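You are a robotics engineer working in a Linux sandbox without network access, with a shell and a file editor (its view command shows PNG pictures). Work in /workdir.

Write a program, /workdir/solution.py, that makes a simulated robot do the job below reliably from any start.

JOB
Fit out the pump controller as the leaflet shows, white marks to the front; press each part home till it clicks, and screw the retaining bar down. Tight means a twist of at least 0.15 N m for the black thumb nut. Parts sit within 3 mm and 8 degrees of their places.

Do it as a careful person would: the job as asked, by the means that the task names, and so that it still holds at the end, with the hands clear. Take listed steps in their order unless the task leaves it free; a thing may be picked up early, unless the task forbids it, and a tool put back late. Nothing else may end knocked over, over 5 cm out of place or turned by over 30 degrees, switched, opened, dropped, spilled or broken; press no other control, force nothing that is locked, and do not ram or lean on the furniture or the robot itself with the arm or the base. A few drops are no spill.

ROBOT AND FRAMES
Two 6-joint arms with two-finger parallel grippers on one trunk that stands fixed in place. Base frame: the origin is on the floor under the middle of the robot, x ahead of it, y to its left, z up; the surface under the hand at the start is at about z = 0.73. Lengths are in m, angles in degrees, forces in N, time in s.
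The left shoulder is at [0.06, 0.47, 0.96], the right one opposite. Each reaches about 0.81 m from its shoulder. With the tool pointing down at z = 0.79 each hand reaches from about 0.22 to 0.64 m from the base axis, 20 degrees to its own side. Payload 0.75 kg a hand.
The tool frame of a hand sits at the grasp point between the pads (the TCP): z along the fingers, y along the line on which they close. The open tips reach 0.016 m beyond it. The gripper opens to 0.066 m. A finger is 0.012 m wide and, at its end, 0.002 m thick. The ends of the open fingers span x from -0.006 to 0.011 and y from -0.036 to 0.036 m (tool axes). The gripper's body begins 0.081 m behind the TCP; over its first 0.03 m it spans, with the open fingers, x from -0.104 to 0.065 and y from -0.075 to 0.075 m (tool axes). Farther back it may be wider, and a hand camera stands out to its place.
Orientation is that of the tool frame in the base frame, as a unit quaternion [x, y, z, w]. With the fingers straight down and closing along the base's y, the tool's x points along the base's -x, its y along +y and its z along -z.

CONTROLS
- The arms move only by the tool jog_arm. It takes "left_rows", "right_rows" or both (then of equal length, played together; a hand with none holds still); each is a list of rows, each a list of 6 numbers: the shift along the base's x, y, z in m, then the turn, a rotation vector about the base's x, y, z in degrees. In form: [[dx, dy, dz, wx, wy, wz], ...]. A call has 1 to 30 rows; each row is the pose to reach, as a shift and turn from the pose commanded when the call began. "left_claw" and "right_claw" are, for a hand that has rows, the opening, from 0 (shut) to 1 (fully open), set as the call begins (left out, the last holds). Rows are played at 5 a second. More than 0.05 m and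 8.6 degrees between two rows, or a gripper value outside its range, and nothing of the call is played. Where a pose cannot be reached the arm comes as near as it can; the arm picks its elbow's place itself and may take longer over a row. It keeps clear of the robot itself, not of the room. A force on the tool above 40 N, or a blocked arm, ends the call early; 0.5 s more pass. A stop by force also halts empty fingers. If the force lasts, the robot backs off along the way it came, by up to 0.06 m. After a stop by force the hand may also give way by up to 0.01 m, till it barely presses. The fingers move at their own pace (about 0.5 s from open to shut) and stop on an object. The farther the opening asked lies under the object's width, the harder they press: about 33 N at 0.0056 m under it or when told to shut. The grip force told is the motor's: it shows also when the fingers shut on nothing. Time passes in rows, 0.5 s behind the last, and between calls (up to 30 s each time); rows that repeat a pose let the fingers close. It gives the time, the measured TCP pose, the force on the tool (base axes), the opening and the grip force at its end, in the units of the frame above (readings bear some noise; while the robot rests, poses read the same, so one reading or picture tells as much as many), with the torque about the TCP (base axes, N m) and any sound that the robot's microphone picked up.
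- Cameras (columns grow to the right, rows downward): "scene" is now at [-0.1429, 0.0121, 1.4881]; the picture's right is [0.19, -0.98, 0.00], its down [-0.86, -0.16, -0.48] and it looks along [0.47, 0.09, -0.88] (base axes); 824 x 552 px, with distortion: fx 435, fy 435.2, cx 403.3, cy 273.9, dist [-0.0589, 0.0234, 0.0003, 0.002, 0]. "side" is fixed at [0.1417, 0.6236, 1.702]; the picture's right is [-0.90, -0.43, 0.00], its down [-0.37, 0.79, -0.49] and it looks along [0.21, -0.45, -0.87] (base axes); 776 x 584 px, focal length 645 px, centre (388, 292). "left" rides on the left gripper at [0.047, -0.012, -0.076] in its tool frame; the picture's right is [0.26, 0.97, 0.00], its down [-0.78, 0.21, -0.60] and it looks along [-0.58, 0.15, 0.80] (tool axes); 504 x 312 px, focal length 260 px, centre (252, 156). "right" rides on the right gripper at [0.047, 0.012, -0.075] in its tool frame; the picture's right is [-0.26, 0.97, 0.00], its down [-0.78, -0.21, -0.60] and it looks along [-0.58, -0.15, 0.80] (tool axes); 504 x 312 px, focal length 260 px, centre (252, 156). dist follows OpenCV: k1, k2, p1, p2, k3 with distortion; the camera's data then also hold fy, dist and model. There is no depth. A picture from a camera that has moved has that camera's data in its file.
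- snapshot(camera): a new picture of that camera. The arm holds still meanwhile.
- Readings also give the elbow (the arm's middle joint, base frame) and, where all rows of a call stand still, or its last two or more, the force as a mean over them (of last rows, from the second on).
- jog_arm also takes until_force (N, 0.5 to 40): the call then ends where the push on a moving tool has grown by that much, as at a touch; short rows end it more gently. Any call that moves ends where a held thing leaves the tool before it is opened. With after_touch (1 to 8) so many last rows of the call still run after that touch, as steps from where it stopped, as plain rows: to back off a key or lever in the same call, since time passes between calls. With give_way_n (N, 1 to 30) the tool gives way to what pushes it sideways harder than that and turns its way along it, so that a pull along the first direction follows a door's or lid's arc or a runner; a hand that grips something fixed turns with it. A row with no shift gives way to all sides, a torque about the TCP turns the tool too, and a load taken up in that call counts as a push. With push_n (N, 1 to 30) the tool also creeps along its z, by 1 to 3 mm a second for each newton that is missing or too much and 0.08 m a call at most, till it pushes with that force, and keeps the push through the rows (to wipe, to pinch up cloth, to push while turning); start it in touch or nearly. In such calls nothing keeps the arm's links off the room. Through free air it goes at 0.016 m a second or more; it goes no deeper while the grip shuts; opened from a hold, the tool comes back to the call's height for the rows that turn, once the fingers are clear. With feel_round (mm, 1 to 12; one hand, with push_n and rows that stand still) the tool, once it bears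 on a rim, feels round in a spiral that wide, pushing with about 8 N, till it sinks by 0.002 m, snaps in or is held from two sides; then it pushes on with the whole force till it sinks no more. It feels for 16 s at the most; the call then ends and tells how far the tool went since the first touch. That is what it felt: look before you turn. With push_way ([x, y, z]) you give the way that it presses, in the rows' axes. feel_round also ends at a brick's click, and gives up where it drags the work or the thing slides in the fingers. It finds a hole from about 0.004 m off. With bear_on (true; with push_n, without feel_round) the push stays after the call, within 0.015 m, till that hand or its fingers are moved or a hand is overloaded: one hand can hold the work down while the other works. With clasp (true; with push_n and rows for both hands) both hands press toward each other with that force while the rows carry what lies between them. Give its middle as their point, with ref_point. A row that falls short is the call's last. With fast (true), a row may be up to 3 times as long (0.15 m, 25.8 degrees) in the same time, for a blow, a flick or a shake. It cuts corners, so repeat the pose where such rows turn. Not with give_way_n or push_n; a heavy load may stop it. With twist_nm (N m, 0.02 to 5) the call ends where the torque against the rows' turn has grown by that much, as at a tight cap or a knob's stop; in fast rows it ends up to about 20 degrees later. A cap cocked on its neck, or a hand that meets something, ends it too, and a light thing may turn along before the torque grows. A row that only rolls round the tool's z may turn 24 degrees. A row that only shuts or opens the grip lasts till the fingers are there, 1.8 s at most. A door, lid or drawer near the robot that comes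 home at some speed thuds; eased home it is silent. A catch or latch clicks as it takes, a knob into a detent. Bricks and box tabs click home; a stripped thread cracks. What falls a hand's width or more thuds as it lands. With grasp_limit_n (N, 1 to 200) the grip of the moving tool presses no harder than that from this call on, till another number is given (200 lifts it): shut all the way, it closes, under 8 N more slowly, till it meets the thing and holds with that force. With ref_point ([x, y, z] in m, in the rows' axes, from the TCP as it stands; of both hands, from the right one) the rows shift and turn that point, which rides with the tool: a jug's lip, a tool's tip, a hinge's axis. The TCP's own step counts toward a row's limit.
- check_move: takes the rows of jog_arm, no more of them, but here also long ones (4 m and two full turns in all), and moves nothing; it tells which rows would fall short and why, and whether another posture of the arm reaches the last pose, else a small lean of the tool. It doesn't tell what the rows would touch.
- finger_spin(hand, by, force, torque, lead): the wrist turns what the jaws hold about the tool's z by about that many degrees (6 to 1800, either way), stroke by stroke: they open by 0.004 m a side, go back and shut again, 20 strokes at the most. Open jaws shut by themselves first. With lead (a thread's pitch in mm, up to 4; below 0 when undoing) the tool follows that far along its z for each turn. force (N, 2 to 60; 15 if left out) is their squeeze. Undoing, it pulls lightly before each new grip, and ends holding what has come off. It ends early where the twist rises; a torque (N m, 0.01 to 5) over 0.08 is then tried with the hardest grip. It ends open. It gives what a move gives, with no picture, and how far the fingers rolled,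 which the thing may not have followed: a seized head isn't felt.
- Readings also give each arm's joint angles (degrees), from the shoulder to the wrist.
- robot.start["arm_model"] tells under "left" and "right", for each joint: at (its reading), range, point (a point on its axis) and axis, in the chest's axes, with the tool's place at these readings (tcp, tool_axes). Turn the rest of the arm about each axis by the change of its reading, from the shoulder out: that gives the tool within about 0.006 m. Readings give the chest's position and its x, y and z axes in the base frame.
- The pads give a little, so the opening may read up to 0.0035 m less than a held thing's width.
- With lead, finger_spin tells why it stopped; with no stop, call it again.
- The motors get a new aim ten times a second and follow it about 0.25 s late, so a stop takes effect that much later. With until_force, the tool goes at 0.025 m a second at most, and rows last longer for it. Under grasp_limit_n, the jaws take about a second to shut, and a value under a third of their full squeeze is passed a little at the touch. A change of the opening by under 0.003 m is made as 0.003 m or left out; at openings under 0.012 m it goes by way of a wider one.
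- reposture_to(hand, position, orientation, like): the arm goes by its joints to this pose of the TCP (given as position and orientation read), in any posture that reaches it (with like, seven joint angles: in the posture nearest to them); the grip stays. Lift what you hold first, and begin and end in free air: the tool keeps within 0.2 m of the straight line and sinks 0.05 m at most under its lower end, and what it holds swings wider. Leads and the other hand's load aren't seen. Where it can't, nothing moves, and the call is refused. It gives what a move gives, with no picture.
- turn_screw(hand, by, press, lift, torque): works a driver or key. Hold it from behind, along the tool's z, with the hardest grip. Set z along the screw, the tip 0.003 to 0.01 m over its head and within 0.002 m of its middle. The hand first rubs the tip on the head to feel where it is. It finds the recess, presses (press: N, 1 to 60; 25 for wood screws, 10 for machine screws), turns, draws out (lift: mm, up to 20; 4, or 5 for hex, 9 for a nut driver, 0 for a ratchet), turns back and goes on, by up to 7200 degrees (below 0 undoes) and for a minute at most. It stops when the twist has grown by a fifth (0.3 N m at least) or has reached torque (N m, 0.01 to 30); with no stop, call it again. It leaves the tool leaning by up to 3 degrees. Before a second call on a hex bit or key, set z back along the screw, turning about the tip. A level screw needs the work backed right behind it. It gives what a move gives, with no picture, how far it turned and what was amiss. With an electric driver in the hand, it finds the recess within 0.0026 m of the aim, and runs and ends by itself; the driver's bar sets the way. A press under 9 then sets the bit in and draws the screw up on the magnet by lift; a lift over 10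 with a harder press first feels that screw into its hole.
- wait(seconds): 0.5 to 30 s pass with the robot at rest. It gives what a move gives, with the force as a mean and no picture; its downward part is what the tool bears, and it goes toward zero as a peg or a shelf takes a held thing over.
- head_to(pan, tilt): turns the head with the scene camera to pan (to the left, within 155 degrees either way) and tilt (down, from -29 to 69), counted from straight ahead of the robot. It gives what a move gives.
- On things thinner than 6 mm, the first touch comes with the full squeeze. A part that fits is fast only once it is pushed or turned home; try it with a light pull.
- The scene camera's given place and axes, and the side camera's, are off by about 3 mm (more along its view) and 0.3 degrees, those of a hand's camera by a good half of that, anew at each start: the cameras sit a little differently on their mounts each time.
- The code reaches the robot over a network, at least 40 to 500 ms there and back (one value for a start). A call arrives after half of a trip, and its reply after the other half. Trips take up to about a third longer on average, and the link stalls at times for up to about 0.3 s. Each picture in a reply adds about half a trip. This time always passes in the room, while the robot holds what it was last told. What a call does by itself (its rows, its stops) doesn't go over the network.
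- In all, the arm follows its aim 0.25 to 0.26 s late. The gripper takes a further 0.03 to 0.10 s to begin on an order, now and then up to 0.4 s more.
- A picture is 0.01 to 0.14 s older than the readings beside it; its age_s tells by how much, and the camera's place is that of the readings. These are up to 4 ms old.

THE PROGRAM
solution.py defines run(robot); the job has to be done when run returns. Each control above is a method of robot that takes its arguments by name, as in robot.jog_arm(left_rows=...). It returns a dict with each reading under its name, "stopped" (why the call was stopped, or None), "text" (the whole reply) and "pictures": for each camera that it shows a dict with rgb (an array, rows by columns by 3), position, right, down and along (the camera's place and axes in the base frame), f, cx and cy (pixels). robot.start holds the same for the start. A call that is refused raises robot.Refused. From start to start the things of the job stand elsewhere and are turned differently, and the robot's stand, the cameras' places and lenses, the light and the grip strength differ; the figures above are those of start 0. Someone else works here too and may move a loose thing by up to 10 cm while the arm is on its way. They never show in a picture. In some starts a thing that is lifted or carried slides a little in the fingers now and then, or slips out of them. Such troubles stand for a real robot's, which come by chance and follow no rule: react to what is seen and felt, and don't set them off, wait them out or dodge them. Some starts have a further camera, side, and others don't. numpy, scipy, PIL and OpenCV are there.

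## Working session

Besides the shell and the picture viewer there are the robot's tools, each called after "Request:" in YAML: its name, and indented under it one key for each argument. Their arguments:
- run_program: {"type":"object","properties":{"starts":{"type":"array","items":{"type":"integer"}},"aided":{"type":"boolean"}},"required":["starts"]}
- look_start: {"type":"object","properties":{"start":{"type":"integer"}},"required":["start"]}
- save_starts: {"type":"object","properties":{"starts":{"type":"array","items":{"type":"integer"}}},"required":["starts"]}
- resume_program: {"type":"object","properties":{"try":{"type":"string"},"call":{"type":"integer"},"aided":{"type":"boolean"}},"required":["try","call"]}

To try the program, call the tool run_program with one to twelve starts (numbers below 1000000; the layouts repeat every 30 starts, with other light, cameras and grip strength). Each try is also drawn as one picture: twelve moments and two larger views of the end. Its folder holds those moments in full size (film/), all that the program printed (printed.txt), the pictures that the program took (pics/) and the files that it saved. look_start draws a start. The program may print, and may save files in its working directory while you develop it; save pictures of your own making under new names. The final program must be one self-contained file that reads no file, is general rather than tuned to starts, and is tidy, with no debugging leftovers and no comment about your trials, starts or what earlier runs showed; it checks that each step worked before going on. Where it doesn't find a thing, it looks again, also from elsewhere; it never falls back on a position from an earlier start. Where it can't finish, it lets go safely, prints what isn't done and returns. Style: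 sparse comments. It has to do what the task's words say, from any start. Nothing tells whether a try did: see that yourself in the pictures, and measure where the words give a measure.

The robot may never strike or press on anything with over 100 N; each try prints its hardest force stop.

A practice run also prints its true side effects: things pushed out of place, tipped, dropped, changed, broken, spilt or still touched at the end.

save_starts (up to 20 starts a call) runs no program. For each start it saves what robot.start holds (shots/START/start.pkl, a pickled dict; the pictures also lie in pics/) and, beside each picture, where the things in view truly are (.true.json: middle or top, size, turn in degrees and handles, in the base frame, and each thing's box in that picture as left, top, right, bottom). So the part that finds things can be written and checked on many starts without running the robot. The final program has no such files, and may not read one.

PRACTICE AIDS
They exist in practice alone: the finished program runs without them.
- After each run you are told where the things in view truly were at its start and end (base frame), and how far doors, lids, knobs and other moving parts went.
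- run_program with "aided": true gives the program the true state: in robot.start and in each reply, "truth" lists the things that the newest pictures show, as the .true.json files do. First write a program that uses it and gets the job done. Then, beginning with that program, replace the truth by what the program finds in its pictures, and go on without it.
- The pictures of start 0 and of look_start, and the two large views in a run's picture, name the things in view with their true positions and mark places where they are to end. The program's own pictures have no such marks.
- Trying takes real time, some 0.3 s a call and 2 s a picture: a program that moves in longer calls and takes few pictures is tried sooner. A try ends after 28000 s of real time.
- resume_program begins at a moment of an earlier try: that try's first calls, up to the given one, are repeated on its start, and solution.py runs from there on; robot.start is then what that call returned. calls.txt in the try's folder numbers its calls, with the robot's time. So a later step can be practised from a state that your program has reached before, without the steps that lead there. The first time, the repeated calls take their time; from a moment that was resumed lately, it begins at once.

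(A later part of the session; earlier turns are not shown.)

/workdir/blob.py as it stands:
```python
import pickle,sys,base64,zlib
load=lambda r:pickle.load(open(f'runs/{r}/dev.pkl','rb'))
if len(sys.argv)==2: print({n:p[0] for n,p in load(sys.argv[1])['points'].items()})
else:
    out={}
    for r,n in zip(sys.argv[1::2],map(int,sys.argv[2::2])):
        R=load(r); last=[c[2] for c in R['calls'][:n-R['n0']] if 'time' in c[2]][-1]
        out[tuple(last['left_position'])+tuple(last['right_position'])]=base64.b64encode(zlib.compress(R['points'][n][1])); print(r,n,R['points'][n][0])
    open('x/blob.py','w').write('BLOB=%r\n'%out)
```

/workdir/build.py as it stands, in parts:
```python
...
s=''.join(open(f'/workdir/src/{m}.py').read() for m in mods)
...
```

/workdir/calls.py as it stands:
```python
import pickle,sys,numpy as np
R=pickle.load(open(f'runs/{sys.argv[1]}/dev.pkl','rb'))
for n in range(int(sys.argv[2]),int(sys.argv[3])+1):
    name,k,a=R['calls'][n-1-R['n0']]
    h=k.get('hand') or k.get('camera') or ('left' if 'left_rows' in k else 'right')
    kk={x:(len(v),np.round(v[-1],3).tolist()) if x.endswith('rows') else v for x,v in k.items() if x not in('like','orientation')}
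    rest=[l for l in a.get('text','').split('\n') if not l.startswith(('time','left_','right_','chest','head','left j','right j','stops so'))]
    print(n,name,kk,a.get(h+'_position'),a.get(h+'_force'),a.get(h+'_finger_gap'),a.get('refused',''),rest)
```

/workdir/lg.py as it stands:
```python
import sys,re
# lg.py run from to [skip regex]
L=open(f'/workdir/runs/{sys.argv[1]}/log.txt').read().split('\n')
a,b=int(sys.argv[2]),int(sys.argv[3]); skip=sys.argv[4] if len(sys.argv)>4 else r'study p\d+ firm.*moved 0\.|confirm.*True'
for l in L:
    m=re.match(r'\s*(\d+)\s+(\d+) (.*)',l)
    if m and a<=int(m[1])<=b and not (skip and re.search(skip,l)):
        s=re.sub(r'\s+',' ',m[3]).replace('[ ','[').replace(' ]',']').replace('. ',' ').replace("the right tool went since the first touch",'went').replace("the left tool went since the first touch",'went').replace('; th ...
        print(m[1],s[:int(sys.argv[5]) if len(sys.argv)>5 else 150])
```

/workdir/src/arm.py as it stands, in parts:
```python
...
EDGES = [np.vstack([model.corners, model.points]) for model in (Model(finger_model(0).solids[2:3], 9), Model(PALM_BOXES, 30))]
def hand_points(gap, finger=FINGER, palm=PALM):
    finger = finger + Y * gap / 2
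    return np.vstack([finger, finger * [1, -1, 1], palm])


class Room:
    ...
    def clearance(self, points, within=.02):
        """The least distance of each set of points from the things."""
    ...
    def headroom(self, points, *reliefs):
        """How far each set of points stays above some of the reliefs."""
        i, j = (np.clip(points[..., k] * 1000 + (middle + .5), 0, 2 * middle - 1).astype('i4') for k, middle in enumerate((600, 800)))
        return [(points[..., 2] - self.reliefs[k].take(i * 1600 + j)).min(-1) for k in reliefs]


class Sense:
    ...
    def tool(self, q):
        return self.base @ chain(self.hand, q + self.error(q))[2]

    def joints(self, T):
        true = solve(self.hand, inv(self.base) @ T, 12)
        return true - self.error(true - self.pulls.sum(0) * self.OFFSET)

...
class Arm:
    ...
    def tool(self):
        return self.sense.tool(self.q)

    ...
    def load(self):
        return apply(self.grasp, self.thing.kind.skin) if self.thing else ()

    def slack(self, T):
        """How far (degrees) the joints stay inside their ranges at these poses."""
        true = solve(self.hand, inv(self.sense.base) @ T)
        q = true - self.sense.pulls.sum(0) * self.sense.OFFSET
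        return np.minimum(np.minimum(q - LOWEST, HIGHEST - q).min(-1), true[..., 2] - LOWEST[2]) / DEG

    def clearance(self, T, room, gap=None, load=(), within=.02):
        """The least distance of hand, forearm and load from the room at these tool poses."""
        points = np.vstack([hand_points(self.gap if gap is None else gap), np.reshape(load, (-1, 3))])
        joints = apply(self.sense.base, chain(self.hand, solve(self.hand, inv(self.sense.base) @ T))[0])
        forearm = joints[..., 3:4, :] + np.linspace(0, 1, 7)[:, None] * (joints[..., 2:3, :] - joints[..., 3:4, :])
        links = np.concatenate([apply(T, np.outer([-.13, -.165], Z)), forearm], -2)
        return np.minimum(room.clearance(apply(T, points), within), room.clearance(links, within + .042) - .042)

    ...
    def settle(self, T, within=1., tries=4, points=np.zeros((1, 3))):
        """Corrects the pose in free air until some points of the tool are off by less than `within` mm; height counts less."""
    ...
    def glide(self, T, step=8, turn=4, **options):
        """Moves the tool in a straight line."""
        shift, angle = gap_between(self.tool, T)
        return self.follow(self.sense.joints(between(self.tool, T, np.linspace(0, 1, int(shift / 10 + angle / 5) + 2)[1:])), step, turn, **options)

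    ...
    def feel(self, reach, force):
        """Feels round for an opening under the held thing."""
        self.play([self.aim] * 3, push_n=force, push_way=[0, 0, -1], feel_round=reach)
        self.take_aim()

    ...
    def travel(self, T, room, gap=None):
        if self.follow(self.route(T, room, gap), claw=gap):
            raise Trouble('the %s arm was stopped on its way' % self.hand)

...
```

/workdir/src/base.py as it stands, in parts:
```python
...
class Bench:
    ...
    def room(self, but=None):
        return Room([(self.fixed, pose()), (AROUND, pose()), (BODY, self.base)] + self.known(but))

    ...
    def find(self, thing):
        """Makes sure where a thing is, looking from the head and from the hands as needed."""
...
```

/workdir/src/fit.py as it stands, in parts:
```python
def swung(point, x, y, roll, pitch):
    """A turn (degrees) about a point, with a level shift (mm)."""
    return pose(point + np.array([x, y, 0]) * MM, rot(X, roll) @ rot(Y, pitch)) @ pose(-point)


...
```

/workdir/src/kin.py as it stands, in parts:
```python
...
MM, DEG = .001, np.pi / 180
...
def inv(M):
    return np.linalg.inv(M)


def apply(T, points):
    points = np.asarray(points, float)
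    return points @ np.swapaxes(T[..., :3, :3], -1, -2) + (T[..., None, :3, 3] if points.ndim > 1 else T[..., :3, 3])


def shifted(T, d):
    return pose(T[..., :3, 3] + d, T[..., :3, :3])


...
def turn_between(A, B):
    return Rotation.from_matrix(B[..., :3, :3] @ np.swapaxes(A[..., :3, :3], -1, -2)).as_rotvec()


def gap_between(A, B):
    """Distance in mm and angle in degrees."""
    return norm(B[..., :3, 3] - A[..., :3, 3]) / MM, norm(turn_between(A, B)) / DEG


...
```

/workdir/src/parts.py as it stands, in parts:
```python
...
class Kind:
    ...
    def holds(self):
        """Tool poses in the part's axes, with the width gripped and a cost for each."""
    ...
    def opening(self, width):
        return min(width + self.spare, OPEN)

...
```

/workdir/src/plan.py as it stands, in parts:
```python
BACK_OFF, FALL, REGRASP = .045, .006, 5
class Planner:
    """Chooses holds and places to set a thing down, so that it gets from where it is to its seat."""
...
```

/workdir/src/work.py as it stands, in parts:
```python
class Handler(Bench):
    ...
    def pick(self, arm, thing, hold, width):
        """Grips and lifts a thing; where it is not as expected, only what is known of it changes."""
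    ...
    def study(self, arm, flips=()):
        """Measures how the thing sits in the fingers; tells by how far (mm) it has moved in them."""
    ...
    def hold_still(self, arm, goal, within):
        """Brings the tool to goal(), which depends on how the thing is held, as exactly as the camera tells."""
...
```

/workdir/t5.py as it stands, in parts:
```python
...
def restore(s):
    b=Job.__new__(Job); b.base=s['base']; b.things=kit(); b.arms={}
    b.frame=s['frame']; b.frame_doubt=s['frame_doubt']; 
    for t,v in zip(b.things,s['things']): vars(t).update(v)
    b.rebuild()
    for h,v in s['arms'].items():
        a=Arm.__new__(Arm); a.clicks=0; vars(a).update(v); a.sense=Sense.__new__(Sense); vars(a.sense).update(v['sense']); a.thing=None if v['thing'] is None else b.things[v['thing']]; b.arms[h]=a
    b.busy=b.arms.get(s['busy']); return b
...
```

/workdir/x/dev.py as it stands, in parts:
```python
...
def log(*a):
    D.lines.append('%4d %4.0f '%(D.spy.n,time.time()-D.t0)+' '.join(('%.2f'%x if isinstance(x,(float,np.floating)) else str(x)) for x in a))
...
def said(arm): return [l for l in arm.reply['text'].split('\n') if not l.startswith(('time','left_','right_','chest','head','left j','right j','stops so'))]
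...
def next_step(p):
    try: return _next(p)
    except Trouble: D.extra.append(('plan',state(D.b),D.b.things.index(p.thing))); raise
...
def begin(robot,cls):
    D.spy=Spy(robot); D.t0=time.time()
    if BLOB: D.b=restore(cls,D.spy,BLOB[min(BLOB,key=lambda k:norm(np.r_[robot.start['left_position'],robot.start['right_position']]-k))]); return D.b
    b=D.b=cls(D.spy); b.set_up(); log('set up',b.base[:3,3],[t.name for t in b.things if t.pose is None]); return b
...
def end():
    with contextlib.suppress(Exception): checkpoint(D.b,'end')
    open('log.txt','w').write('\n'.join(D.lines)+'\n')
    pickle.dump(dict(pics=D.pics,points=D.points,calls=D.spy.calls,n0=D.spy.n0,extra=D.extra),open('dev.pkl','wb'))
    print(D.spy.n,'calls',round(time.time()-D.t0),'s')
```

```bash
cd /workdir; python lg.py 038_start55 0 760 'frame|study p\d+ firm.*moved [01]\.' 170 | awk '/done front/{f=1} f{print} /done supply/{exit}';  python lg.py 038_start27 0 760 'frame|study p\d+ firm.*moved [01]\.' 170 | awk '/done orange/{f=1} f{print} /done retain/{exit}'
```

```text
267 ## point done front relay
267 plan supply module 1200 11.67 R w58 c1.0 50>50(-128,-174 up) L w58 c1.0 0>0(seat)
271  confirm p74 supply module True 0.77 0.69 1.09 [115.2 -457.5 16.1] up [0.12 0.98 -0.17]
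273 stopped stopped in row 8 (right hand): the force on the tool passed its limit at 40 N (the readings are from after the stop)
276  confirm p75 supply module True 0.80 0.94 1.27 [115.4 -457.7 16.1] up [0.12 0.98 -0.17]
276 picked False 65.70 0.10
278  confirm p76 supply module True 0.69 0.90 1.14 [116 -457.9 16.] up [0.12 0.98 -0.17]
278 plan supply module 1200 13.61 R w58 c1.0 50>50(-130,-26 up) L w58 c1.0 5>5(seat)
280  confirm p77 supply module True 0.80 0.79 1.19 [115.6 -457.7 16.6] up [0.12 0.98 -0.17]
284 stopped stopped in row 8 (right hand): the force on the tool passed its limit at 40 N (the readings are from after the stop)
287  confirm p78 supply module True 0.80 0.93 1.26 [115.7 -457.9 16.5] up [0.12 0.98 -0.17]
287 picked False 65.70 0.00
289  confirm p79 supply module True 0.68 0.90 1.12 [116.4 -458.2 16.1] up [0.13 0.98 -0.17]
289 plan supply module 1200 15.51 R w58 c1.0 50>50(-127,-126 up) L w58 c1.0 0>0(seat)
291  confirm p80 supply module True 0.81 0.76 1.18 [115.7 -457.7 16.5] up [0.12 0.98 -0.17]
298  study p81 FLIPPED 0.50 2.78 0.51 moved 71.02 gap 57.3 
298 picked True 57.30 32.20
298 plan supply module 1200 8.51 R w58 c0.0 -1>50(-128,-49 up) L w58 c1.0 0>0(seat)
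307  confirm p83 supply module True 0.68 0.79 1.08 [-126.7 -48.2 32.2] up [0 -0.01 1.]
307 plan supply module 0 1.84 L w58 c1.0 0>0(seat)
310  confirm p84 supply module True 0.65 0.84 1.07 [-126.5 -47.5 31.9] up [-0 0 1.]
315 picked True 57.30 33.20
315 plan supply module 0 0.49 L w58 c0.0 -1>0(seat)
317 ## point over supply module
329  lined [0 0 11.2 -0 0 -0.1]
331  bear 8 [-0.2 1.1 1.5 0.2 0.1 -0.2] [0.4 -2.3 6.3] 
332  bear 18 [-0.1 1.1 1.2 -0.1 -0.1 -0.4] [5.9 -6 17.8] 
333  bear 26 [-0 1.1 0.9 -0.1 -0.1 -0.4] [-4.9 6.1 21.] 
334  bear 34 [0.4 1.2 -0.6 0.3 -0.3 -0.4] [3.4 -4.7 33.8] ['heard: snap']
334  pushed 1 [0.4 1.2 -0.6 0.3 -0.3 -0.4]
335  bear 0 [0.1 1 -0.2 0.2 -0.2 -0.6] [-2.8 3.5 2.6] 
336  IN 1 [-0.2 1.2 0.5 0.7 -0.1 -0.1]
339 ## point released
340  rise p92 supply module 0 0.58 [-0.1 0 -0.2 -0.3 -0.3 -0.]
340 ## point done supply module
460 ## point done orange card
463  confirm p141 retaining bar True 0.84 0.87 1.27 [-105 310.1 15.9] up [-0 -0 1.]
463 plan retaining bar 0 4.05 L w18 c0.3 5>5(seat)
465  confirm p142 retaining bar True 0.79 0.90 1.24 [-105.4 310.3 16.] up [-0 0 1.]
471 picked True 17.10 32.90
471 plan retaining bar 0 3.06 L w18 c0.0 -1>5(seat)
472 stopped stopped in row 8 (left hand): the held thing left the tool
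481 COMB p147 retaining bar 0.97 [-58 272 0.] [-97.4 258 19.1] up [-0.6 0.09 0.79]
481 plan retaining bar 1200 11.33 L w18 c1.1 47>26(seat)
483  confirm p148 retaining bar True 0.65 0.77 1.04 [-94.3 267.9 19.1] up [-0.4 0.1 0.91]
483 picked False 49.60 0.00
483 plan retaining bar 1200 8.21 L w18 c2.6 24>0(seat)
483 NO ROUTE
484 BACK OFF no free way for the left arm
488  confirm p150 retaining bar True 0.84 0.80 1.24 [-87.8 280.5 13.6] up [-0.09 0.09 0.99]
488 plan retaining bar 0 4.43 L w18 c0.3 11>5(seat)
490  confirm p151 retaining bar True 0.83 0.89 1.27 [-87.9 280.2 13.4] up [-0.09 0.09 0.99]
497  study p152 firm 0.69 2.62 0.71 moved 2.00 gap 17.1 
497 picked True 17.10 32.80
497 plan retaining bar 0 2.61 L w18 c0.0 -1>4(seat)
500  study p153 LOOSE 0.68 0.95 0.74 moved 4.50 [0 -3 0.2 -1.3 0.7 0.3] gap 17.1 [-2.7 -4.3 37.4 -1.7 0.9 0.1]
500 plan retaining bar 0 2.55 L w18 c0.0 -1>6(seat)
502 ## point over retaining bar
507  lined [0.1 -0.5 22.5 -0.1 0.1 -0.2]
509  feel [-0.5 -0.4 18.5 -0.5 -0.5 0.8] [7.5 -4.2 7.] ['went: [-0.0023, 0.0008, -0.0007]']
511  IN False [2.8 -3.5 18.9 -1 -1.4 -0.4] 20.59
513 plan retaining bar 0 2.44 L w18 c0.0 -1>5(seat)
515 ## point over retaining bar
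525  lined [-1.2 -0.1 23 -0.3 0.2 0.1]
527 stopped stopped in row 3 (left hand): it sank and bears again, or is held from two sides
527  feel [1.5 -2.3 2.4 0 -0.2 -0.1] [1.2 -2 3.6] ['went: [0.0026, -0.0026, -0.0181]', 'stopped in row 3 (left hand): it sank and bears again, or is held from two sides']
531  IN True [-0.2 -1.9 5.4 -0.4 -0.2 0.1] 6.01
534 ## point released
535  rise p166 retaining bar 0.85 0.85 [-0.2 -0 0.8 -0.1 -0.1 0.2]
535 ## point done retaining barException ignored on flushing sys.stdout:
BrokenPipeError: [Errno 32] Broken pipe
Exception ignored on flushing sys.stdout:
BrokenPipeError: [Errno 32] Broken pipe
```

```bash
cd /workdir; python lg.py 038_start66 429 847 'frame|confirm.*True|study p\d+ firm.*moved [012]\.' 150 | cut -c1-140
```

```text
429  rise p124 blue card 0 0.58 [0 -0.1 -0.2 0.4 -0.3 -0.2]
429 ## point done blue card
432 plan black card 1200 9.60 L w14 c1.5 45>45(seat)
440 picked True 13.00 33.20
440 plan black card 1200 15.96 L w14 c0.0 -1>45(25,220 up) L w14 c1.5 45>45(seat)
454 plan black card 1200 16.30 L w14 c0.0 -1>45(25,265 up) L w14 c2.0 40>40(seat)
469 plan black card 1500 17.14 L w14 c0.0 -1>46(25,310 up) L w14 c2.0 40>40(seat)
485 plan black card 1500 19.15 L w14 c0.0 -1>47(25,220 up) L w14 c3.0 45>45(seat)
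501 plan black card 1500 19.55 L w14 c0.0 -1>48(25,265 up) L w14 c3.0 45>45(seat)
517 plan black card 1500 20.38 L w14 c0.0 -1>48(25,310 up) L w14 c3.0 45>45(seat)
532 plan black card 1500 21.23 L w14 c0.0 -1>49(25,220 up) L w14 c3.0 45>45(seat)
548 plan black card 1500 21.63 L w14 c0.0 -1>50(25,265 up) L w14 c3.0 45>45(seat)
568 plan black card 1200 10.90 L w14 c3.0 46>45(seat)
576  look p170 False 0.63 30 0.06
576 picked True 13.00 33.30
576 plan black card 1500 17.02 L w14 c0.0 -1>44(25,220 up) L w14 c3.0 45>45(seat)
578  look p171 False 0.67 150 0.04
591 plan black card 1200 10.77 L w14 c3.0 45>45(seat)
598  look p177 False 0.69 126 0.09
598 picked True 13.00 33.00
598 plan black card 1500 17.04 L w14 c0.0 -1>44(25,220 up) L w14 c3.0 45>45(seat)
600  look p178 False 0.68 138 0.09
615 plan black card 1500 17.39 L w14 c0.0 -1>45(25,265 up) L w14 c3.0 45>45(seat)
617  look p183 False 0.67 30 0.02
635 plan black card 1200 11.01 L w14 c3.0 45>45(seat)
643  look p190 False 0.63 21 0.09
643 picked True 13.00 32.70
643 plan black card 1500 17.37 L w14 c0.0 -1>45(25,265 up) L w14 c3.0 45>45(seat)
645  look p191 False 0.66 42 0.02
660 plan black card 1500 18.02 L w14 c0.0 -1>45(25,310 up) L w14 c3.0 45>45(seat)
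662  look p196 False 0 18 0.62
664  look p197 False 0.63 126 0.14
667  look p198 False 0.53 117 0.09
669  look p199 False 0.58 105 0.12
672  look p200 False 0.65 120 0.17
675 plan black card 1500 21.02 L w14 c0.0 -1>45(25,220 up) L w14 c3.0 45>45(seat)
677  look p201 False 0.69 177 0.06
683 plan black card 1500 21.33 L w14 c0.0 -1>45(25,265 up) L w14 c3.0 45>45(seat)
685  look p204 False 0.64 30 0.07
698 plan black card 1500 21.99 L w14 c0.0 -1>45(25,310 up) L w14 c3.0 45>45(seat)
700  look p209 False 0 15 0.45
702  look p210 False 0.55 120 0.10
705  look p211 False 0.62 108 0.09
708  look p212 False 0.62 111 0.06
711  look p213 False 0.51 123 0.13
714 plan black card 1500 24.22 L w14 c0.0 -1>45(25,265 up) L w14 c2.0 40>40(seat)
716  look p214 False 0.67 33 0.05
731 plan black card 1500 24.80 L w14 c0.0 -1>45(25,310 up) L w14 c2.0 40>40(seat)
733  look p219 False 0 0 0.00
735  look p220 False 0.64 102 0.11
738  look p221 False 0.60 108 0.04
740 plan black card 1500 25.03 L w14 c0.0 -1>45(25,220 up) L w14 c3.0 45>45(seat)
742  look p222 False 0.69 144 0.05
756 plan black card 1500 26.25 L w14 c0.0 -1>45(25,265 up) L w14 c2.0 40>40(seat)
758  look p227 False 0.63 30 0.02
764 plan black card 1500 26.84 L w14 c0.0 -1>45(25,310 up) L w14 c2.0 40>40(seat)
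766  look p230 False 0 0 0.00
768  look p231 False 0.70 78 0.13
771  look p232 False 0.56 108 0.22
774 BACK OFF the black card could not be taken to its place
776 plan black card 1500 27.69 L w14 c0.0 -1>45(25,220 up) L w14 c2.0 40>40(seat)
778  look p234 False 0.68 144 0.25
793 plan black card 1500 27.80 L w14 c0.0 -1>45(25,265 up) L w14 c2.0 40>40(seat)
795  look p239 False 0.63 27 0.01
810 plan black card 1500 28.38 L w14 c0.0 -1>45(25,310 up) L w14 c2.0 40>40(seat)
812  look p244 False 0 0 0.00
814  look p245 False 0.63 105 0.03
816  look p246 False 0.65 96 0.02
818  look p247 False 0.59 99 0.25
823 plan black card 1200 13.60 L w14 c2.0 40>40(seat)
831 picked True 13.00 33.50
831 plan black card 0 6.08 L w14 c0.0 -1>41(seat)
833 ## point over black card
835  lined [2.5 0.4 65.6 -0.2 -4.6 -0.1]
840  bear 18 [0.2 -1.7 5.8 -0.1 0.1 0.1] [-11.4 12.3 15.2] 
841  bear 26 [-1.6 -0.5 -0.6 -0.4 1 0.5] [10.6 -10 26.] ['heard: snap']
841  pushed 1 [-1.6 -0.5 -0.6 -0.4 1 0.5]
842  bear 0 [-0.4 -1 -0 0.1 -0.3 -0.1] [-10.1 12.6 -5.6] 
843  IN 1 [-0.9 -0.4 -0.2 -0.3 -0.1 -0.1]
846 ## point released
847  rise p255 black card 0 0.52 [-0.1 -0 -0.7 0.1 -0.3 -0.3]
847 ## point done black card
```

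```bash
cd /workdir; export OMP_NUM_THREADS=1; cat devlib.py; cat t5.py | head -30; python calls.py 038_start66 441 485 | grep -v snapshot | cut -c1-200
```

```text
import pickle,sys,time,os
MODS=open('/workdir/src/ORDER').read().split()
for f in MODS: exec(compile(open(f'/workdir/src/{f}.py').read(),f'/workdir/src/{f}.py','exec'))
def overlay(pic,things_list,sc=2,flip=True,tag='',crop=None):
    im=cv2.resize(np.ascontiguousarray(pic.rgb[...,::-1]),None,fx=sc,fy=sc,interpolation=cv2.INTER_CUBIC)
    for k,things in enumerate(things_list):
        o=Outline(pic,things,most=4000)
        for p,c in zip(o.px,o.crease):
            u=np.rint((p+.5)*sc-.5).astype(int); im[u[1]:u[1]+1+(sc>2.5),u[0]:u[0]+1+(sc>2.5)]=[(255,0,255),(0,0,255),(255,255,0)][k%3] if not c else (0,255,255)
    if crop is not None:
        c,w=crop; im=cv2.getRectSubPix(im,(w,w),tuple(float(v) for v in np.rint((np.array(c)+.5)*sc)-.5))
    if flip: im=im[::-1,::-1].copy()
    cv2.putText(im,tag,(4,14),0,0.45,(0,255,255),1)
    return im
def sheet(ims,cols,out='/workdir/v/a.png'):
    h=max(i.shape[0] for i in ims); w=max(i.shape[1] for i in ims)
    ims=[cv2.copyMakeBorder(i,0,h-i.shape[0],0,w-i.shape[1],0) for i in ims]
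    while len(ims)%cols: ims.append(np.zeros_like(ims[0]))
    cv2.imwrite(out,np.vstack([np.hstack(ims[k:k+cols]) for k in range(0,len(ims),cols)]))
np.set_printoptions(suppress=True,linewidth=200,precision=3)
from pv import *
import copy
def restore(s):
    b=Job.__new__(Job); b.base=s['base']; b.things=kit(); b.arms={}
    b.frame=s['frame']; b.frame_doubt=s['frame_doubt']; 
    for t,v in zip(b.things,s['things']): vars(t).update(v)
    b.rebuild()
    for h,v in s['arms'].items():
        a=Arm.__new__(Arm); a.clicks=0; vars(a).update(v); a.sense=Sense.__new__(Sense); vars(a.sense).update(v['sense']); a.thing=None if v['thing'] is None else b.things[v['thing']]; b.arms[h]=a
    b.busy=b.arms.get(s['busy']); return b
def show(P,th):
    count,total,path,grips,it=P.report; H=len(P.holds); prev=th.pose; d=[]
    for (seat,T),g in zip(path,grips):
        h=P.holds[g%H]; tl=lambda A:-1 if A is None else np.arccos(-(A@h)[2,2])/DEG
        d.append('%s w%.0f c%.1f %.0f>%.0f(%s)'%('LR'[g//H],P.widths[g%H]/MM,P.costs[g%H],tl(prev),tl(T),'seat' if seat else '%d,%d %s'%(T[0,3]/MM,T[1,3]/MM,'up' if T[2,2]>.9 else 'ly'))); prev=T
    print(th.name,count,'%.1f'%total,' '.join(d))
if __name__=='__main__':
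    R=load(sys.argv[1])
    for e in R['extra'][:1]:
        print(e[0]); b=restore(e[1]); th=b.things[e[2]]; print(th.pose,th.centre)
        P=Planner(b,th)
        first=P.rate(th.pose[None],True,50); print(np.isfinite(first).sum((0,2)))
        try: P.next_step()
        except Trouble as x: print(x)
        show(P,th)
441 jog_arm {'left_rows': (2, [-0.003, 0.005, -0.005, -0.975, 0.027, -0.16])} [0.6079, 0.2285, 0.9099] [8.8, -6.1, -3.7] 0.013  []
443 jog_arm {'left_rows': (8, [-0.001, -0.0, -0.067, 1.332, 1.175, -0.024])} [0.6076, 0.2288, 0.8609] [1.6, -0.2, 1.7] 0.013  []
445 reposture_to {'hand': 'left', 'position': [0.6122283465254417, 0.2252450539668522, 0.8713968520038498]} [0.6084, 0.2289, 0.8611] [-7.5, 4.3, 1.7] 0.013  []
447 reposture_to {'hand': 'left', 'position': [0.6139108976817007, 0.22396821024752936, 0.8889255818567459]} [0.6069, 0.2279, 0.8599] [0.7, -0.9, -5.8] 0.013  []
448 reposture_to {'hand': 'left', 'position': [0.6121676954655884, 0.22740710521154983, 0.884485371829356]} [0.6083, 0.2286, 0.8608] [8.9, -6.2, -4.4] 0.013  []
450 reposture_to {'hand': 'left', 'position': [0.6140126343447185, 0.22410251797079841, 0.8896163965828373]} [0.6079, 0.2288, 0.8615] [1.5, -0.1, -5.6] 0.013  []
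452 reposture_to {'hand': 'left', 'position': [0.6122639128226982, 0.22530885022735297, 0.8726196654063193]} [0.6081, 0.2287, 0.8629] [-6.0, 2.8, 2.3] 0.013  []
453 jog_arm {'left_rows': (7, [-0.002, 0.003, -0.018, 0.303, 0.436, 0.197])} [0.609, 0.228, 0.8547] [-1.1, -0.6, 7.1] 0.013  []
454 jog_arm {'left_rows': (8, [0.003, -0.002, 0.084, -1.398, -1.723, -0.243])} [0.6077, 0.2273, 0.9096] [1.2, -1.2, -5.6] 0.013  []
455 jog_arm {'left_rows': (3, [-0.003, 0.047, -0.006, 0.708, 0.349, -0.076])} [0.6077, 0.2758, 0.9114] [10.2, -4.7, -3.8] 0.013  []
457 jog_arm {'left_rows': (8, [-0.001, -0.001, -0.066, 0.475, 0.566, 0.417])} [0.6089, 0.2747, 0.862] [0.5, -1.3, 2.6] 0.013  []
459 reposture_to {'hand': 'left', 'position': [0.6115017569493948, 0.2716102434282281, 0.8832850422923122]} [0.6085, 0.2739, 0.8621] [8.1, -3.3, -4.6] 0.013  []
461 reposture_to {'hand': 'left', 'position': [0.6128264131696489, 0.270391741384539, 0.8856091138251737]} [0.6071, 0.2736, 0.861] [3.2, -2.3, -6.6] 0.013  []
462 reposture_to {'hand': 'left', 'position': [0.6125992804512371, 0.27239031514261314, 0.8774316875445823]} [0.6082, 0.2736, 0.862] [1.2, -0.8, -0.6] 0.013  []
464 reposture_to {'hand': 'left', 'position': [0.6136622922390522, 0.27076795071325666, 0.8796944216534431]} [0.6082, 0.2731, 0.8621] [-2.2, 1.8, -2.0] 0.013  []
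465 reposture_to {'hand': 'left', 'position': [0.6105070911662711, 0.2740514319151697, 0.8745173716253644]} [0.6077, 0.2744, 0.8616] [4.9, -3.0, -1.5] 0.013  []
467 reposture_to {'hand': 'left', 'position': [0.6127485089533533, 0.2712280244843283, 0.8714597773478373]} [0.6079, 0.2747, 0.8614] [-6.1, 3.5, 2.4] 0.013  []
468 jog_arm {'left_rows': (6, [-0.003, 0.002, -0.018, 0.235, 0.488, -0.018])} [0.6099, 0.2737, 0.8551] [-1.3, 0.9, 8.4] 0.013  []
469 jog_arm {'left_rows': (8, [0.004, -0.002, 0.084, -1.296, -1.829, -0.093])} [0.609, 0.2736, 0.9104] [1.5, 0.7, -5.7] 0.013  []
470 jog_arm {'left_rows': (3, [-0.004, 0.046, -0.007, 0.325, 0.471, -0.125])} [0.6081, 0.3195, 0.9104] [8.7, -3.7, -4.0] 0.013  []
472 jog_arm {'left_rows': (8, [-0.001, 0.0, -0.066, 0.812, 0.562, 0.314])} [0.6073, 0.3187, 0.861] [-1.2, -0.7, 2.6] 0.013  []
474 reposture_to {'hand': 'left', 'position': [0.6162914008685471, 0.316773875654228, 0.8884842833240904]} [0.6084, 0.3184, 0.8624] [1.6, -0.3, -6.2] 0.013  []
475 reposture_to {'hand': 'left', 'position': [0.6126649442185661, 0.31934712844281, 0.8766337322742421]} [0.6093, 0.3185, 0.8636] [3.3, -1.6, -0.7] 0.013  []
477 reposture_to {'hand': 'left', 'position': [0.6131167880927242, 0.3170034255081865, 0.8709205760404224]} [0.6085, 0.3193, 0.8625] [-5.9, 2.7, 0.9] 0.013  []
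479 reposture_to {'hand': 'left', 'position': [0.6092442303115616, 0.3178767650743181, 0.8660760470868738]} [0.6082, 0.3187, 0.8613] [0.8, -0.7, 1.5] 0.013  []
480 reposture_to {'hand': 'left', 'position': [0.6159240614088688, 0.3181676521593706, 0.8878503709217647]} [0.6081, 0.3194, 0.8617] [1.2, 0.4, -5.8] 0.013  []
482 reposture_to {'hand': 'left', 'position': [0.6128012853593358, 0.3169286700093928, 0.8775789339386699]} [0.6083, 0.3185, 0.8622] [-0.2, -0.9, -1.4] 0.013  []
483 reposture_to {'hand': 'left', 'position': [0.6114511372777162, 0.3199436193274982, 0.8752483519436834]} [0.6083, 0.3204, 0.8619] [5.2, -2.6, -1.6] 0.013  []
484 jog_arm {'left_rows': (7, [0.001, -0.002, -0.019, 0.141, 0.359, -0.178])} [0.6103, 0.3199, 0.8553] [-6.1, 1.5, 8.5] 0.013  []
485 jog_arm {'left_rows': (8, [0.001, -0.002, 0.081, -0.932, -1.619, -0.219])} [0.6084, 0.3182, 0.9123] [2.0, 0.1, -5.7] 0.013  []
```

```bash
cd /workdir; export OMP_NUM_THREADS=1; cat > t.py <<'EOF'
from t5 import *
R=load('038_start66'); 
for n in (440,576,598,643,831):
    b=restore(pickle.loads(R['points'][429][1])); th=b.things[8]; arm=b.arms['left']
    d=[p for p in R['pics'] if p['n']==n][0]
    arm.grasp=d['mount']@inv(d['place'])@d['show'][-1][1]; arm.thing=th; arm.width=.014; th.pose=None
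    T=th.seat@inv(arm.grasp)
    pts=hand_points(th.kind.opening(.014),*EDGES).astype('f4'); room=b.room(th)
    print(n,'tilt',np.arccos(-T[2,2])/DEG,'slack',arm.slack(np.stack([T, shifted(T, -BACK_OFF * T[:3, 2]), shifted(T, th.kind.lift * Z)])),'head',np.array(room.headroom(apply(T,pts),0,1))/MM,room.headroom(apply(T, np.outer([-.14, -.2], Z)), 2), np.round(arm.sense.joints(T)/DEG), np.round(arm.sense.joints(shifted(T, th.kind.lift * Z))/DEG))
EOF
python t.py
```

```text
440 tilt 45.23755692017069 slack [ 9.701 17.907  9.69 ] head [ -6.209 -10.202] [np.float64(0.19814799219830181)] [-48.  58.  44.  40.  54. 111.] [-48.  55.  36.  36.  62. 120.]
576 tilt 44.41465798363136 slack [10.364 18.327  7.947] head [-4.735 -4.735] [np.float64(0.20684796957309637)] [-49.  58.  43.  39.  55. -68.] [-49.  55.  34.  35.  65. -59.]
598 tilt 44.409514016829434 slack [11.017 18.975  9.669] head [-5.094 -5.094] [np.float64(0.2069935607915559)] [-49.  57.  45.  39.  54. -69.] [-49.  54.  36.  35.  63. -60.]
643 tilt 44.6414234170707 slack [10.5   18.441  8.562] head [-5.039 -5.039] [np.float64(0.20650586233768653)] [-49.  58.  44.  40.  55. -69.] [-49.  55.  35.  35.  64. -60.]
831 tilt 40.80421468402504 slack [10.619 18.56   8.062] head [ 7.805 -9.352] [np.float64(0.2057703379342509)] [-48.  57.  44.  34.  56. 115.] [-48.  55.  34.  31.  66. 123.]
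```

```bash
cd /workdir; export OMP_NUM_THREADS=1; cat > t.py <<'EOF'
from t5 import *
R=load('038_start66'); 
for n in (440,576,598,643,831):
    b=restore(pickle.loads(R['points'][429][1])); th=b.things[8]; arm=b.arms['left']
    d=[p for p in R['pics'] if p['n']==n][0]
    arm.grasp=d['mount']@inv(d['place'])@d['show'][-1][1]; arm.thing=th; arm.width=.014; th.pose=None
    T=th.seat@inv(arm.grasp)
    pts=hand_points(th.kind.opening(.014),*EDGES).astype('f4'); room=b.room(th)
    P=apply(T,pts); h=room.headroom(P[:,None],0)[0]; k=h.argmin()
    H=th.kind.holds[0]; j=np.argmin(np.sum(gap_between(H,inv(arm.grasp)),0)); hh=room.headroom(apply(th.seat@H[j],pts),0,1)
    print(n,'tool',T[:3,3]/MM,'pt',pts[k]/MM,P[k]/MM,h[k]/MM,'clear',[round(float(arm.clearance(T,room,g))/MM,1) for g in (.014,.018,.025)],'nominal',gap_between(H[j],inv(arm.grasp)),np.array(hh)/MM, (inv(arm.grasp)-H[j])[:3,3]/MM)
EOF
python t.py
```

```text
440 tool [ -9.251  32.287 123.914] pt [-11.933 -22.116 -15.541] [-28.537  54.511 126.591] -6.209335715109593 clear [4.1, 4.1, 1.0] nominal (np.float64(1.1223240421536214), np.float64(0.6623558735539292)) [  7.691 -10.593] [0.974 0.498 0.253]
576 tool [-14.445  31.267 131.197] pt [13.723 23.815 -8.663] [-30.353  55.092 128.065] -4.734556525318317 clear [3.9, 3.9, 3.6] nominal (np.float64(1.6178523028072738), np.float64(0.9199218897313859)) [ 24.23  -10.547] [ 1.528 -0.53   0.04 ]
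598 tool [-14.743  31.408 131.184] pt [13.723 23.815 -8.663] [-30.635  55.196 127.706] -5.093684223393541 clear [4.1, 4.1, 3.3] nominal (np.float64(1.2902264344407806), np.float64(0.6244179494547388)) [ 24.23  -10.547] [ 1.23  -0.389  0.027]
643 tool [-14.716  31.217 131.093] pt [13.723 23.815 -8.663] [-30.744  54.934 127.761] -5.039184507651839 clear [4.3, 4.3, 3.4] nominal (np.float64(1.3858221000963822), np.float64(0.7100198499827337)) [ 24.23  -10.547] [ 1.257 -0.58  -0.064]
831 tool [-18.719  32.368 124.148] pt [ 13.723 -23.815  -8.663] [-13.725  56.173 139.605] 7.804735916718819 clear [6.0, 4.3, 2.1] nominal (np.float64(0.6681996073034588), np.float64(0.9977596115134707)) [ 7.926 -9.019] [ 0.333  0.566 -0.121]
```

```bash
cd /workdir; cat > t.py <<'EOF'
import glob,re,collections
c=collections.Counter(); sd=collections.Counter()
for run in sorted(glob.glob('runs/03[78]_start*')):
    L=[re.match(r'\s*(\d+)\s+(\d+)\s+(.*)',l) for l in open(run+'/log.txt')]; L=[(int(m[1]),m[3]) for m in L if m and m[3].startswith(('plan','picked','IN ','## point over'))]
    for (n0,a),(n1,b),(n2,d) in zip(L,L[1:],L[2:]):
        if a.startswith('plan') and b.startswith('picked True') and d.startswith('plan'):
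            k0,k1=a.count('('),d.count('(')
            if k1>k0: print(run[5:],n2,a[5:80],'=>',d[5:].split(' ',2)[2][:90])
    for (n0,a),(n1,b) in zip(L,L[1:]):
        if a.startswith('plan') and b.startswith('plan') and '-1>' in a and a.count('(')>1:
            sd[a.split()[2],'-1>' in b,run[5:] if '-1>' in b else '']+=1
print(sorted(sd.items()))
EOF
python t.py
```

```text
037_start31 405 black card 0 2.56 L w14 c0.0 20>20(seat) => 1200 8.04 L w14 c0.0 -1>20(25,220 up) L w14 c0.0 20>20(seat)
037_start33 835 left thumb nut 0 4.49 L w23 c0.0 25>25(seat) => nut 1200 13.73 L w23 c0.0 -1>21(-146,405 up) L w23 c0.0 25>25(seat)
037_start51 389 blue card 1200 14.76 L w14 c0.5 5>5(25,310 up) L w14 c0.0 35>35(seat) => 1500 19.22 L w14 c0.0 -1>6(25,400 up) L w14 c0.0 0>0(25,310 up) L w14 c0.0 35>35(seat)
037_start51 777 left thumb nut 0 4.14 L w23 c0.0 25>25(seat) => nut 1200 13.33 L w23 c0.0 -1>20(-150,291 up) L w23 c0.0 20>20(seat)
038_start66 440 black card 1200 9.60 L w14 c1.5 45>45(seat) => 1200 15.96 L w14 c0.0 -1>45(25,220 up) L w14 c1.5 45>45(seat)
038_start66 576 black card 1200 10.90 L w14 c3.0 46>45(seat) => 1500 17.02 L w14 c0.0 -1>44(25,220 up) L w14 c3.0 45>45(seat)
038_start66 598 black card 1200 10.77 L w14 c3.0 45>45(seat) => 1500 17.04 L w14 c0.0 -1>44(25,220 up) L w14 c3.0 45>45(seat)
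038_start66 643 black card 1200 11.01 L w14 c3.0 45>45(seat) => 1500 17.37 L w14 c0.0 -1>45(25,265 up) L w14 c3.0 45>45(seat)
[(('bar', False, ''), 2), (('card', False, ''), 12), (('card', True, '037_start31'), 4), (('card', True, '037_start33'), 8), (('card', True, '037_start39'), 2), (('card', True, '037_start51'), 8), (('card', True, '038_start63'), 29), (('card', True, '038_start66'), 20), (('module', False, ''), 10), (('plug', False, ''), 64), (('plug', True, '037_start23'), 1), (('plug', True, '037_start26'), 1), (('plug', True, '037_start31'), 1), (('plug', True, '037_start44'), 1), (('plug', True, '038_start55'), 1), (('plug', True, '038_start69'), 1), (('relay', False, ''), 63), (('relay', True, '037_start37'), 1), (('relay', True, '037_start44'), 1), (('relay', True, '038_start27'), 1), (('thumb', False, ''), 19)]
```

```bash
cd /workdir; export OMP_NUM_THREADS=1; cat > x/rack.py <<'EOF'
def run(robot):
    b=begin(robot,Job); th=[t for t in b.things if not t.done][0]
    b.find(th)
    arm,hold,width,P,is_seat=Planner(b,th).next_step(); P0=th.pose
    P=min(th.stands,key=lambda S:sum(gap_between(S,P0))) if is_seat else P
    b.pick(arm,th,hold,width); print('picked',arm.thing is not None,P[:3,3],P[0,0])
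    arm.travel(shifted(P,Z*th.kind.lift)@inv(arm.grasp),b.room())
    tab=np.array([-.008,0,0])
    def at(h,y,pitch): return shifted(P@swung(tab,0,y,0,pitch),Z*h)@inv(arm.grasp)
    def where():
        T=arm.tool@arm.grasp
        return np.round(np.r_[(apply(inv(P)@T,tab)-tab)/MM,turn_between(P,T)/DEG],1)
    for pitch in 0,5:
        b.hold_still(arm,lambda:at(.027,0,pitch),.6)
        for y in np.arange(-2.5,2.6,.5):
            arm.glide(at(.027,y,pitch),step=4); arm.settle(at(.027,y,pitch),.3,2,apply(arm.grasp,tab[None])); w0=where()
            arm.glide(at(.014,y,pitch),step=2.5)
            print('peck',pitch,y,w0[:3],where(),arm.force[2])
        arm.glide(at(.027,0,pitch),step=4); print('moved',b.study(arm))
    for pitch,y in (0,2),(0,-2),(5,2),(5,-2),(0,3),(5,-3):
        b.hold_still(arm,lambda:at(.027,y,pitch),.6)
        arm.glide(at(.017,y,pitch),step=2.5); w0=where()
        arm.feel(4,6); w1=where(); s=said(arm)
        arm.glide(at(.012,0,0),step=2.5); w2=where(); m=b.study(arm)
        print('feel',pitch,y,w0[:3],w1[:3],w2,'moved %.1f'%m,s[-1][:70])
        arm.glide(at(.027,0,0),step=4)
    end()
EOF
python blob.py 038_start63 369 038_start66 429; python build.py x/dev.py x/blob.py x/rack.py
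```

```text
038_start63 369 done yellow card
038_start66 429 done blue card
2221 lines
```

Request:
resume_program:
  try: "038_start63"
  call: 369

```text
start 63: the program ran to its end; ended at 1081 s after 219 calls; force stops 0; side effects: rack blue is still touched; picture: runs/045_start63/film.png
truly, at the start (base frame, m): retaining bar middle [0.487, 0.31, 0.756], turned -90.0 degrees; red plug-in card middle [0.617, 0.264, 0.793], turned -90.0 degrees; yellow plug-in card middle [0.617, 0.399, 0.793], turned -90.0 degrees; blue plug-in card middle [0.617, 0.311, 0.793], turned 90.0 degrees; black plug-in card middle [0.617, 0.219, 0.793], turned -90.0 degrees; orange plug-in card middle [0.617, 0.354, 0.793], turned -90.0 degrees; supply module middle [0.679, -0.381, 0.772], turned -64.0 degrees; amber relay middle [0.619, -0.247, 0.75], turned -77.0 degrees; amber relay middle [0.549, -0.248, 0.75], turned 151.0 degrees; green terminal plug middle [0.478, -0.088, 0.748], turned 124.0 degrees; grey terminal plug middle [0.439, -0.289, 0.748], turned -85.0 degrees; black thumb nut middle [0.505, -0.318, 0.747], turned -96.0 degrees; black thumb nut middle [0.564, -0.35, 0.747], turned -34.0 degrees; controller kit board middle [0.562, 0.0, 0.745], turned -90.0 degrees; controller frame middle [0.592, 0.0, 0.807], turned -90.0 degrees
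truly, at the end (base frame, m): retaining bar middle [0.488, 0.31, 0.756], turned -90.0 degrees; red plug-in card middle [0.593, 0.128, 0.819], turned -90.0 degrees; yellow plug-in card middle [0.593, 0.096, 0.819], turned -90.0 degrees; blue plug-in card middle [0.613, 0.398, 0.814], turned -90.0 degrees; black plug-in card middle [0.618, 0.218, 0.793], turned -90.0 degrees; orange plug-in card middle [0.618, 0.353, 0.793], turned -90.0 degrees; supply module middle [0.622, -0.08, 0.798], turned -89.0 degrees; amber relay middle [0.594, -0.142, 0.788], turned -90.0 degrees; amber relay middle [0.646, -0.142, 0.788], turned -89.0 degrees; green terminal plug middle [0.539, -0.076, 0.779], turned -90.0 degrees; grey terminal plug middle [0.539, -0.135, 0.779], turned -90.0 degrees; black thumb nut middle [0.505, -0.318, 0.747], turned -96.0 degrees; black thumb nut middle [0.564, -0.35, 0.747], turned -34.0 degrees; black measuring lead middle [0.861, 0.472, 0.732]; red measuring lead middle [0.861, 0.525, 0.732]; controller leaflet middle [0.907, 0.228, 0.863], turned -90.0 degrees
picked True [0.03 0.4  0.  ] 1.0
peck 0 -2.5 [-0.3 -2.9 26.2] [ 0.9 -2.1 19.3 -0.  -0.4  0.1] 11.0
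peck 0 -2.0 [ 1.4 -2.  27.9] [ 0.9 -2.1 19.3  0.  -0.2  0.1] 10.9
peck 0 -1.5 [ 0.1 -1.9 26.3] [-0.6 -1.7 19.4 -0.1  0.1 -0.1] 13.3
peck 0 -1.0 [ 1.5 -0.8 29.4] [ 1.4 -0.8 19.3 -0.  -0.4  0. ] 13.3
peck 0 -0.5 [-0.5 -0.2 27.2] [ 0.7 -0.2 19.3 -0.  -0.3  0.2] 10.9
peck 0 0.0 [ 2.8 -0.5 29.6] [-0.4 -0.1 19.3 -0.  -0.1 -0.1] 14.1
peck 0 0.5 [ 0.8  0.6 28.9] [ 0.2  0.6 19.4 -0.  -0.1  0.1] 14.1
peck 0 1.0 [-0.9  0.7 22.8] [ 0.1  1.4 16.9  0.   0.   0. ] -1.0
peck 0 1.5 [ 0.4  1.1 27.4] [ 0.1  1.4 15.7  0.   0.   0.1] 2.5
peck 0 2.0 [-0.9  2.  27.2] [ 0.5  1.5 16.5 -0.1 -0.1 -0. ] 2.1
peck 0 2.5 [-0.1  3.  26.4] [ 0.9  2.7 19.5 -0.  -0.2  0.3] 9.9
moved 0.2040961070869029
peck 5 -2.5 [-5.3 -2.2 24.1] [ 0.6 -2.9 21.4 -0.2  4.2  0. ] 8.2
peck 5 -2.0 [-7.2 -1.3 22.1] [-2.1 -1.7 21.6  0.   4.7  0. ] 16.9
peck 5 -1.5 [-6.5 -0.4 23.5] [ 1.3 -1.4 21.9 -0.1  4.2 -0.1] 10.7
peck 5 -1.0 [-4.8 -0.3 26.2] [ 1.1 -1.3 22.  -0.1  4.   0.2] 14.6
peck 5 -0.5 [-3.7  0.2 26.4] [ 1.1  0.7 14.5 -0.   4.3  0. ] 3.5
peck 5 0.0 [-2.4  0.1 26.1] [ 0.1 -0.  22.6 -0.1  4.4  0. ] 16.7
peck 5 0.5 [-4.8  1.2 25.1] [-3.3  0.9  7.1  0.1  5.2  0. ] 0.7
peck 5 1.0 [-4.2  1.  27.1] [ 0.9  1.  13.  -0.   4.3  0. ] 0.6
peck 5 1.5 [-1.8  1.6 28.1] [-4.4  1.2  8.7 -0.   5.5 -0.2] 0.9
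peck 5 2.0 [-5.1  2.3 24.6] [-2.1  2.2 22.7 -0.1  4.6  0.1] 18.0
peck 5 2.5 [-5.5  2.9 24.5] [-1.4  2.8 23.1  0.   4.6  0.1] 12.3
moved 14.189523042001001
feel 0 2 [-0.2  1.3 16. ] [-0.4  1.6 -1.3] [-9.7  1.7  5.4  0.1  1.6  0. ] moved 1.7 the left tool went since the first touch: [-0.0019, -0.0001, -0.0009]
feel 0 -2 [ 0.  -2.  20.3] [-0.2 -2.1 19.5] [ 0.5 -2.3 19.5 -0.3 -0.3 -0.4] moved 0.4 the left tool went since the first touch: [-0.0011, -0.0005, -0.0008]
feel 5 2 [ 0.1  1.7 18.9] [2.4 1.4 0.3] [-12.9   1.5   0.7  -0.1   3.    0. ] moved 8.9 the left tool went since the first touch: [0.001, 0.0, -0.002]
feel 5 -2 [ 1.1 -1.6 22.2] [ 1.1 -4.7 18.6] [ 9.1 -3.4 19.9 -0.2 -2.1 -0. ] moved 5.3 the left tool went since the first touch: [-0.0037, -0.0027, -0.0036]
feel 0 3 [ 0.3  3.  20. ] [-3.7  2.  -0.3] [ 5.8  1.3 15.1 -0.2 -1.2  0.5] moved 0.6 stopped in row 3 (left hand): it sank and bears again, or is held from
feel 5 -3 [-1.9 -2.8 22.2] [-8.1 -3.7 18.6] [-5.8 -2.2 19.  -0.3  0.9 -0.1] moved 12.4 the left tool went since the first touch: [-0.007, -0.001, -0.0039]
588 calls 664 s
```

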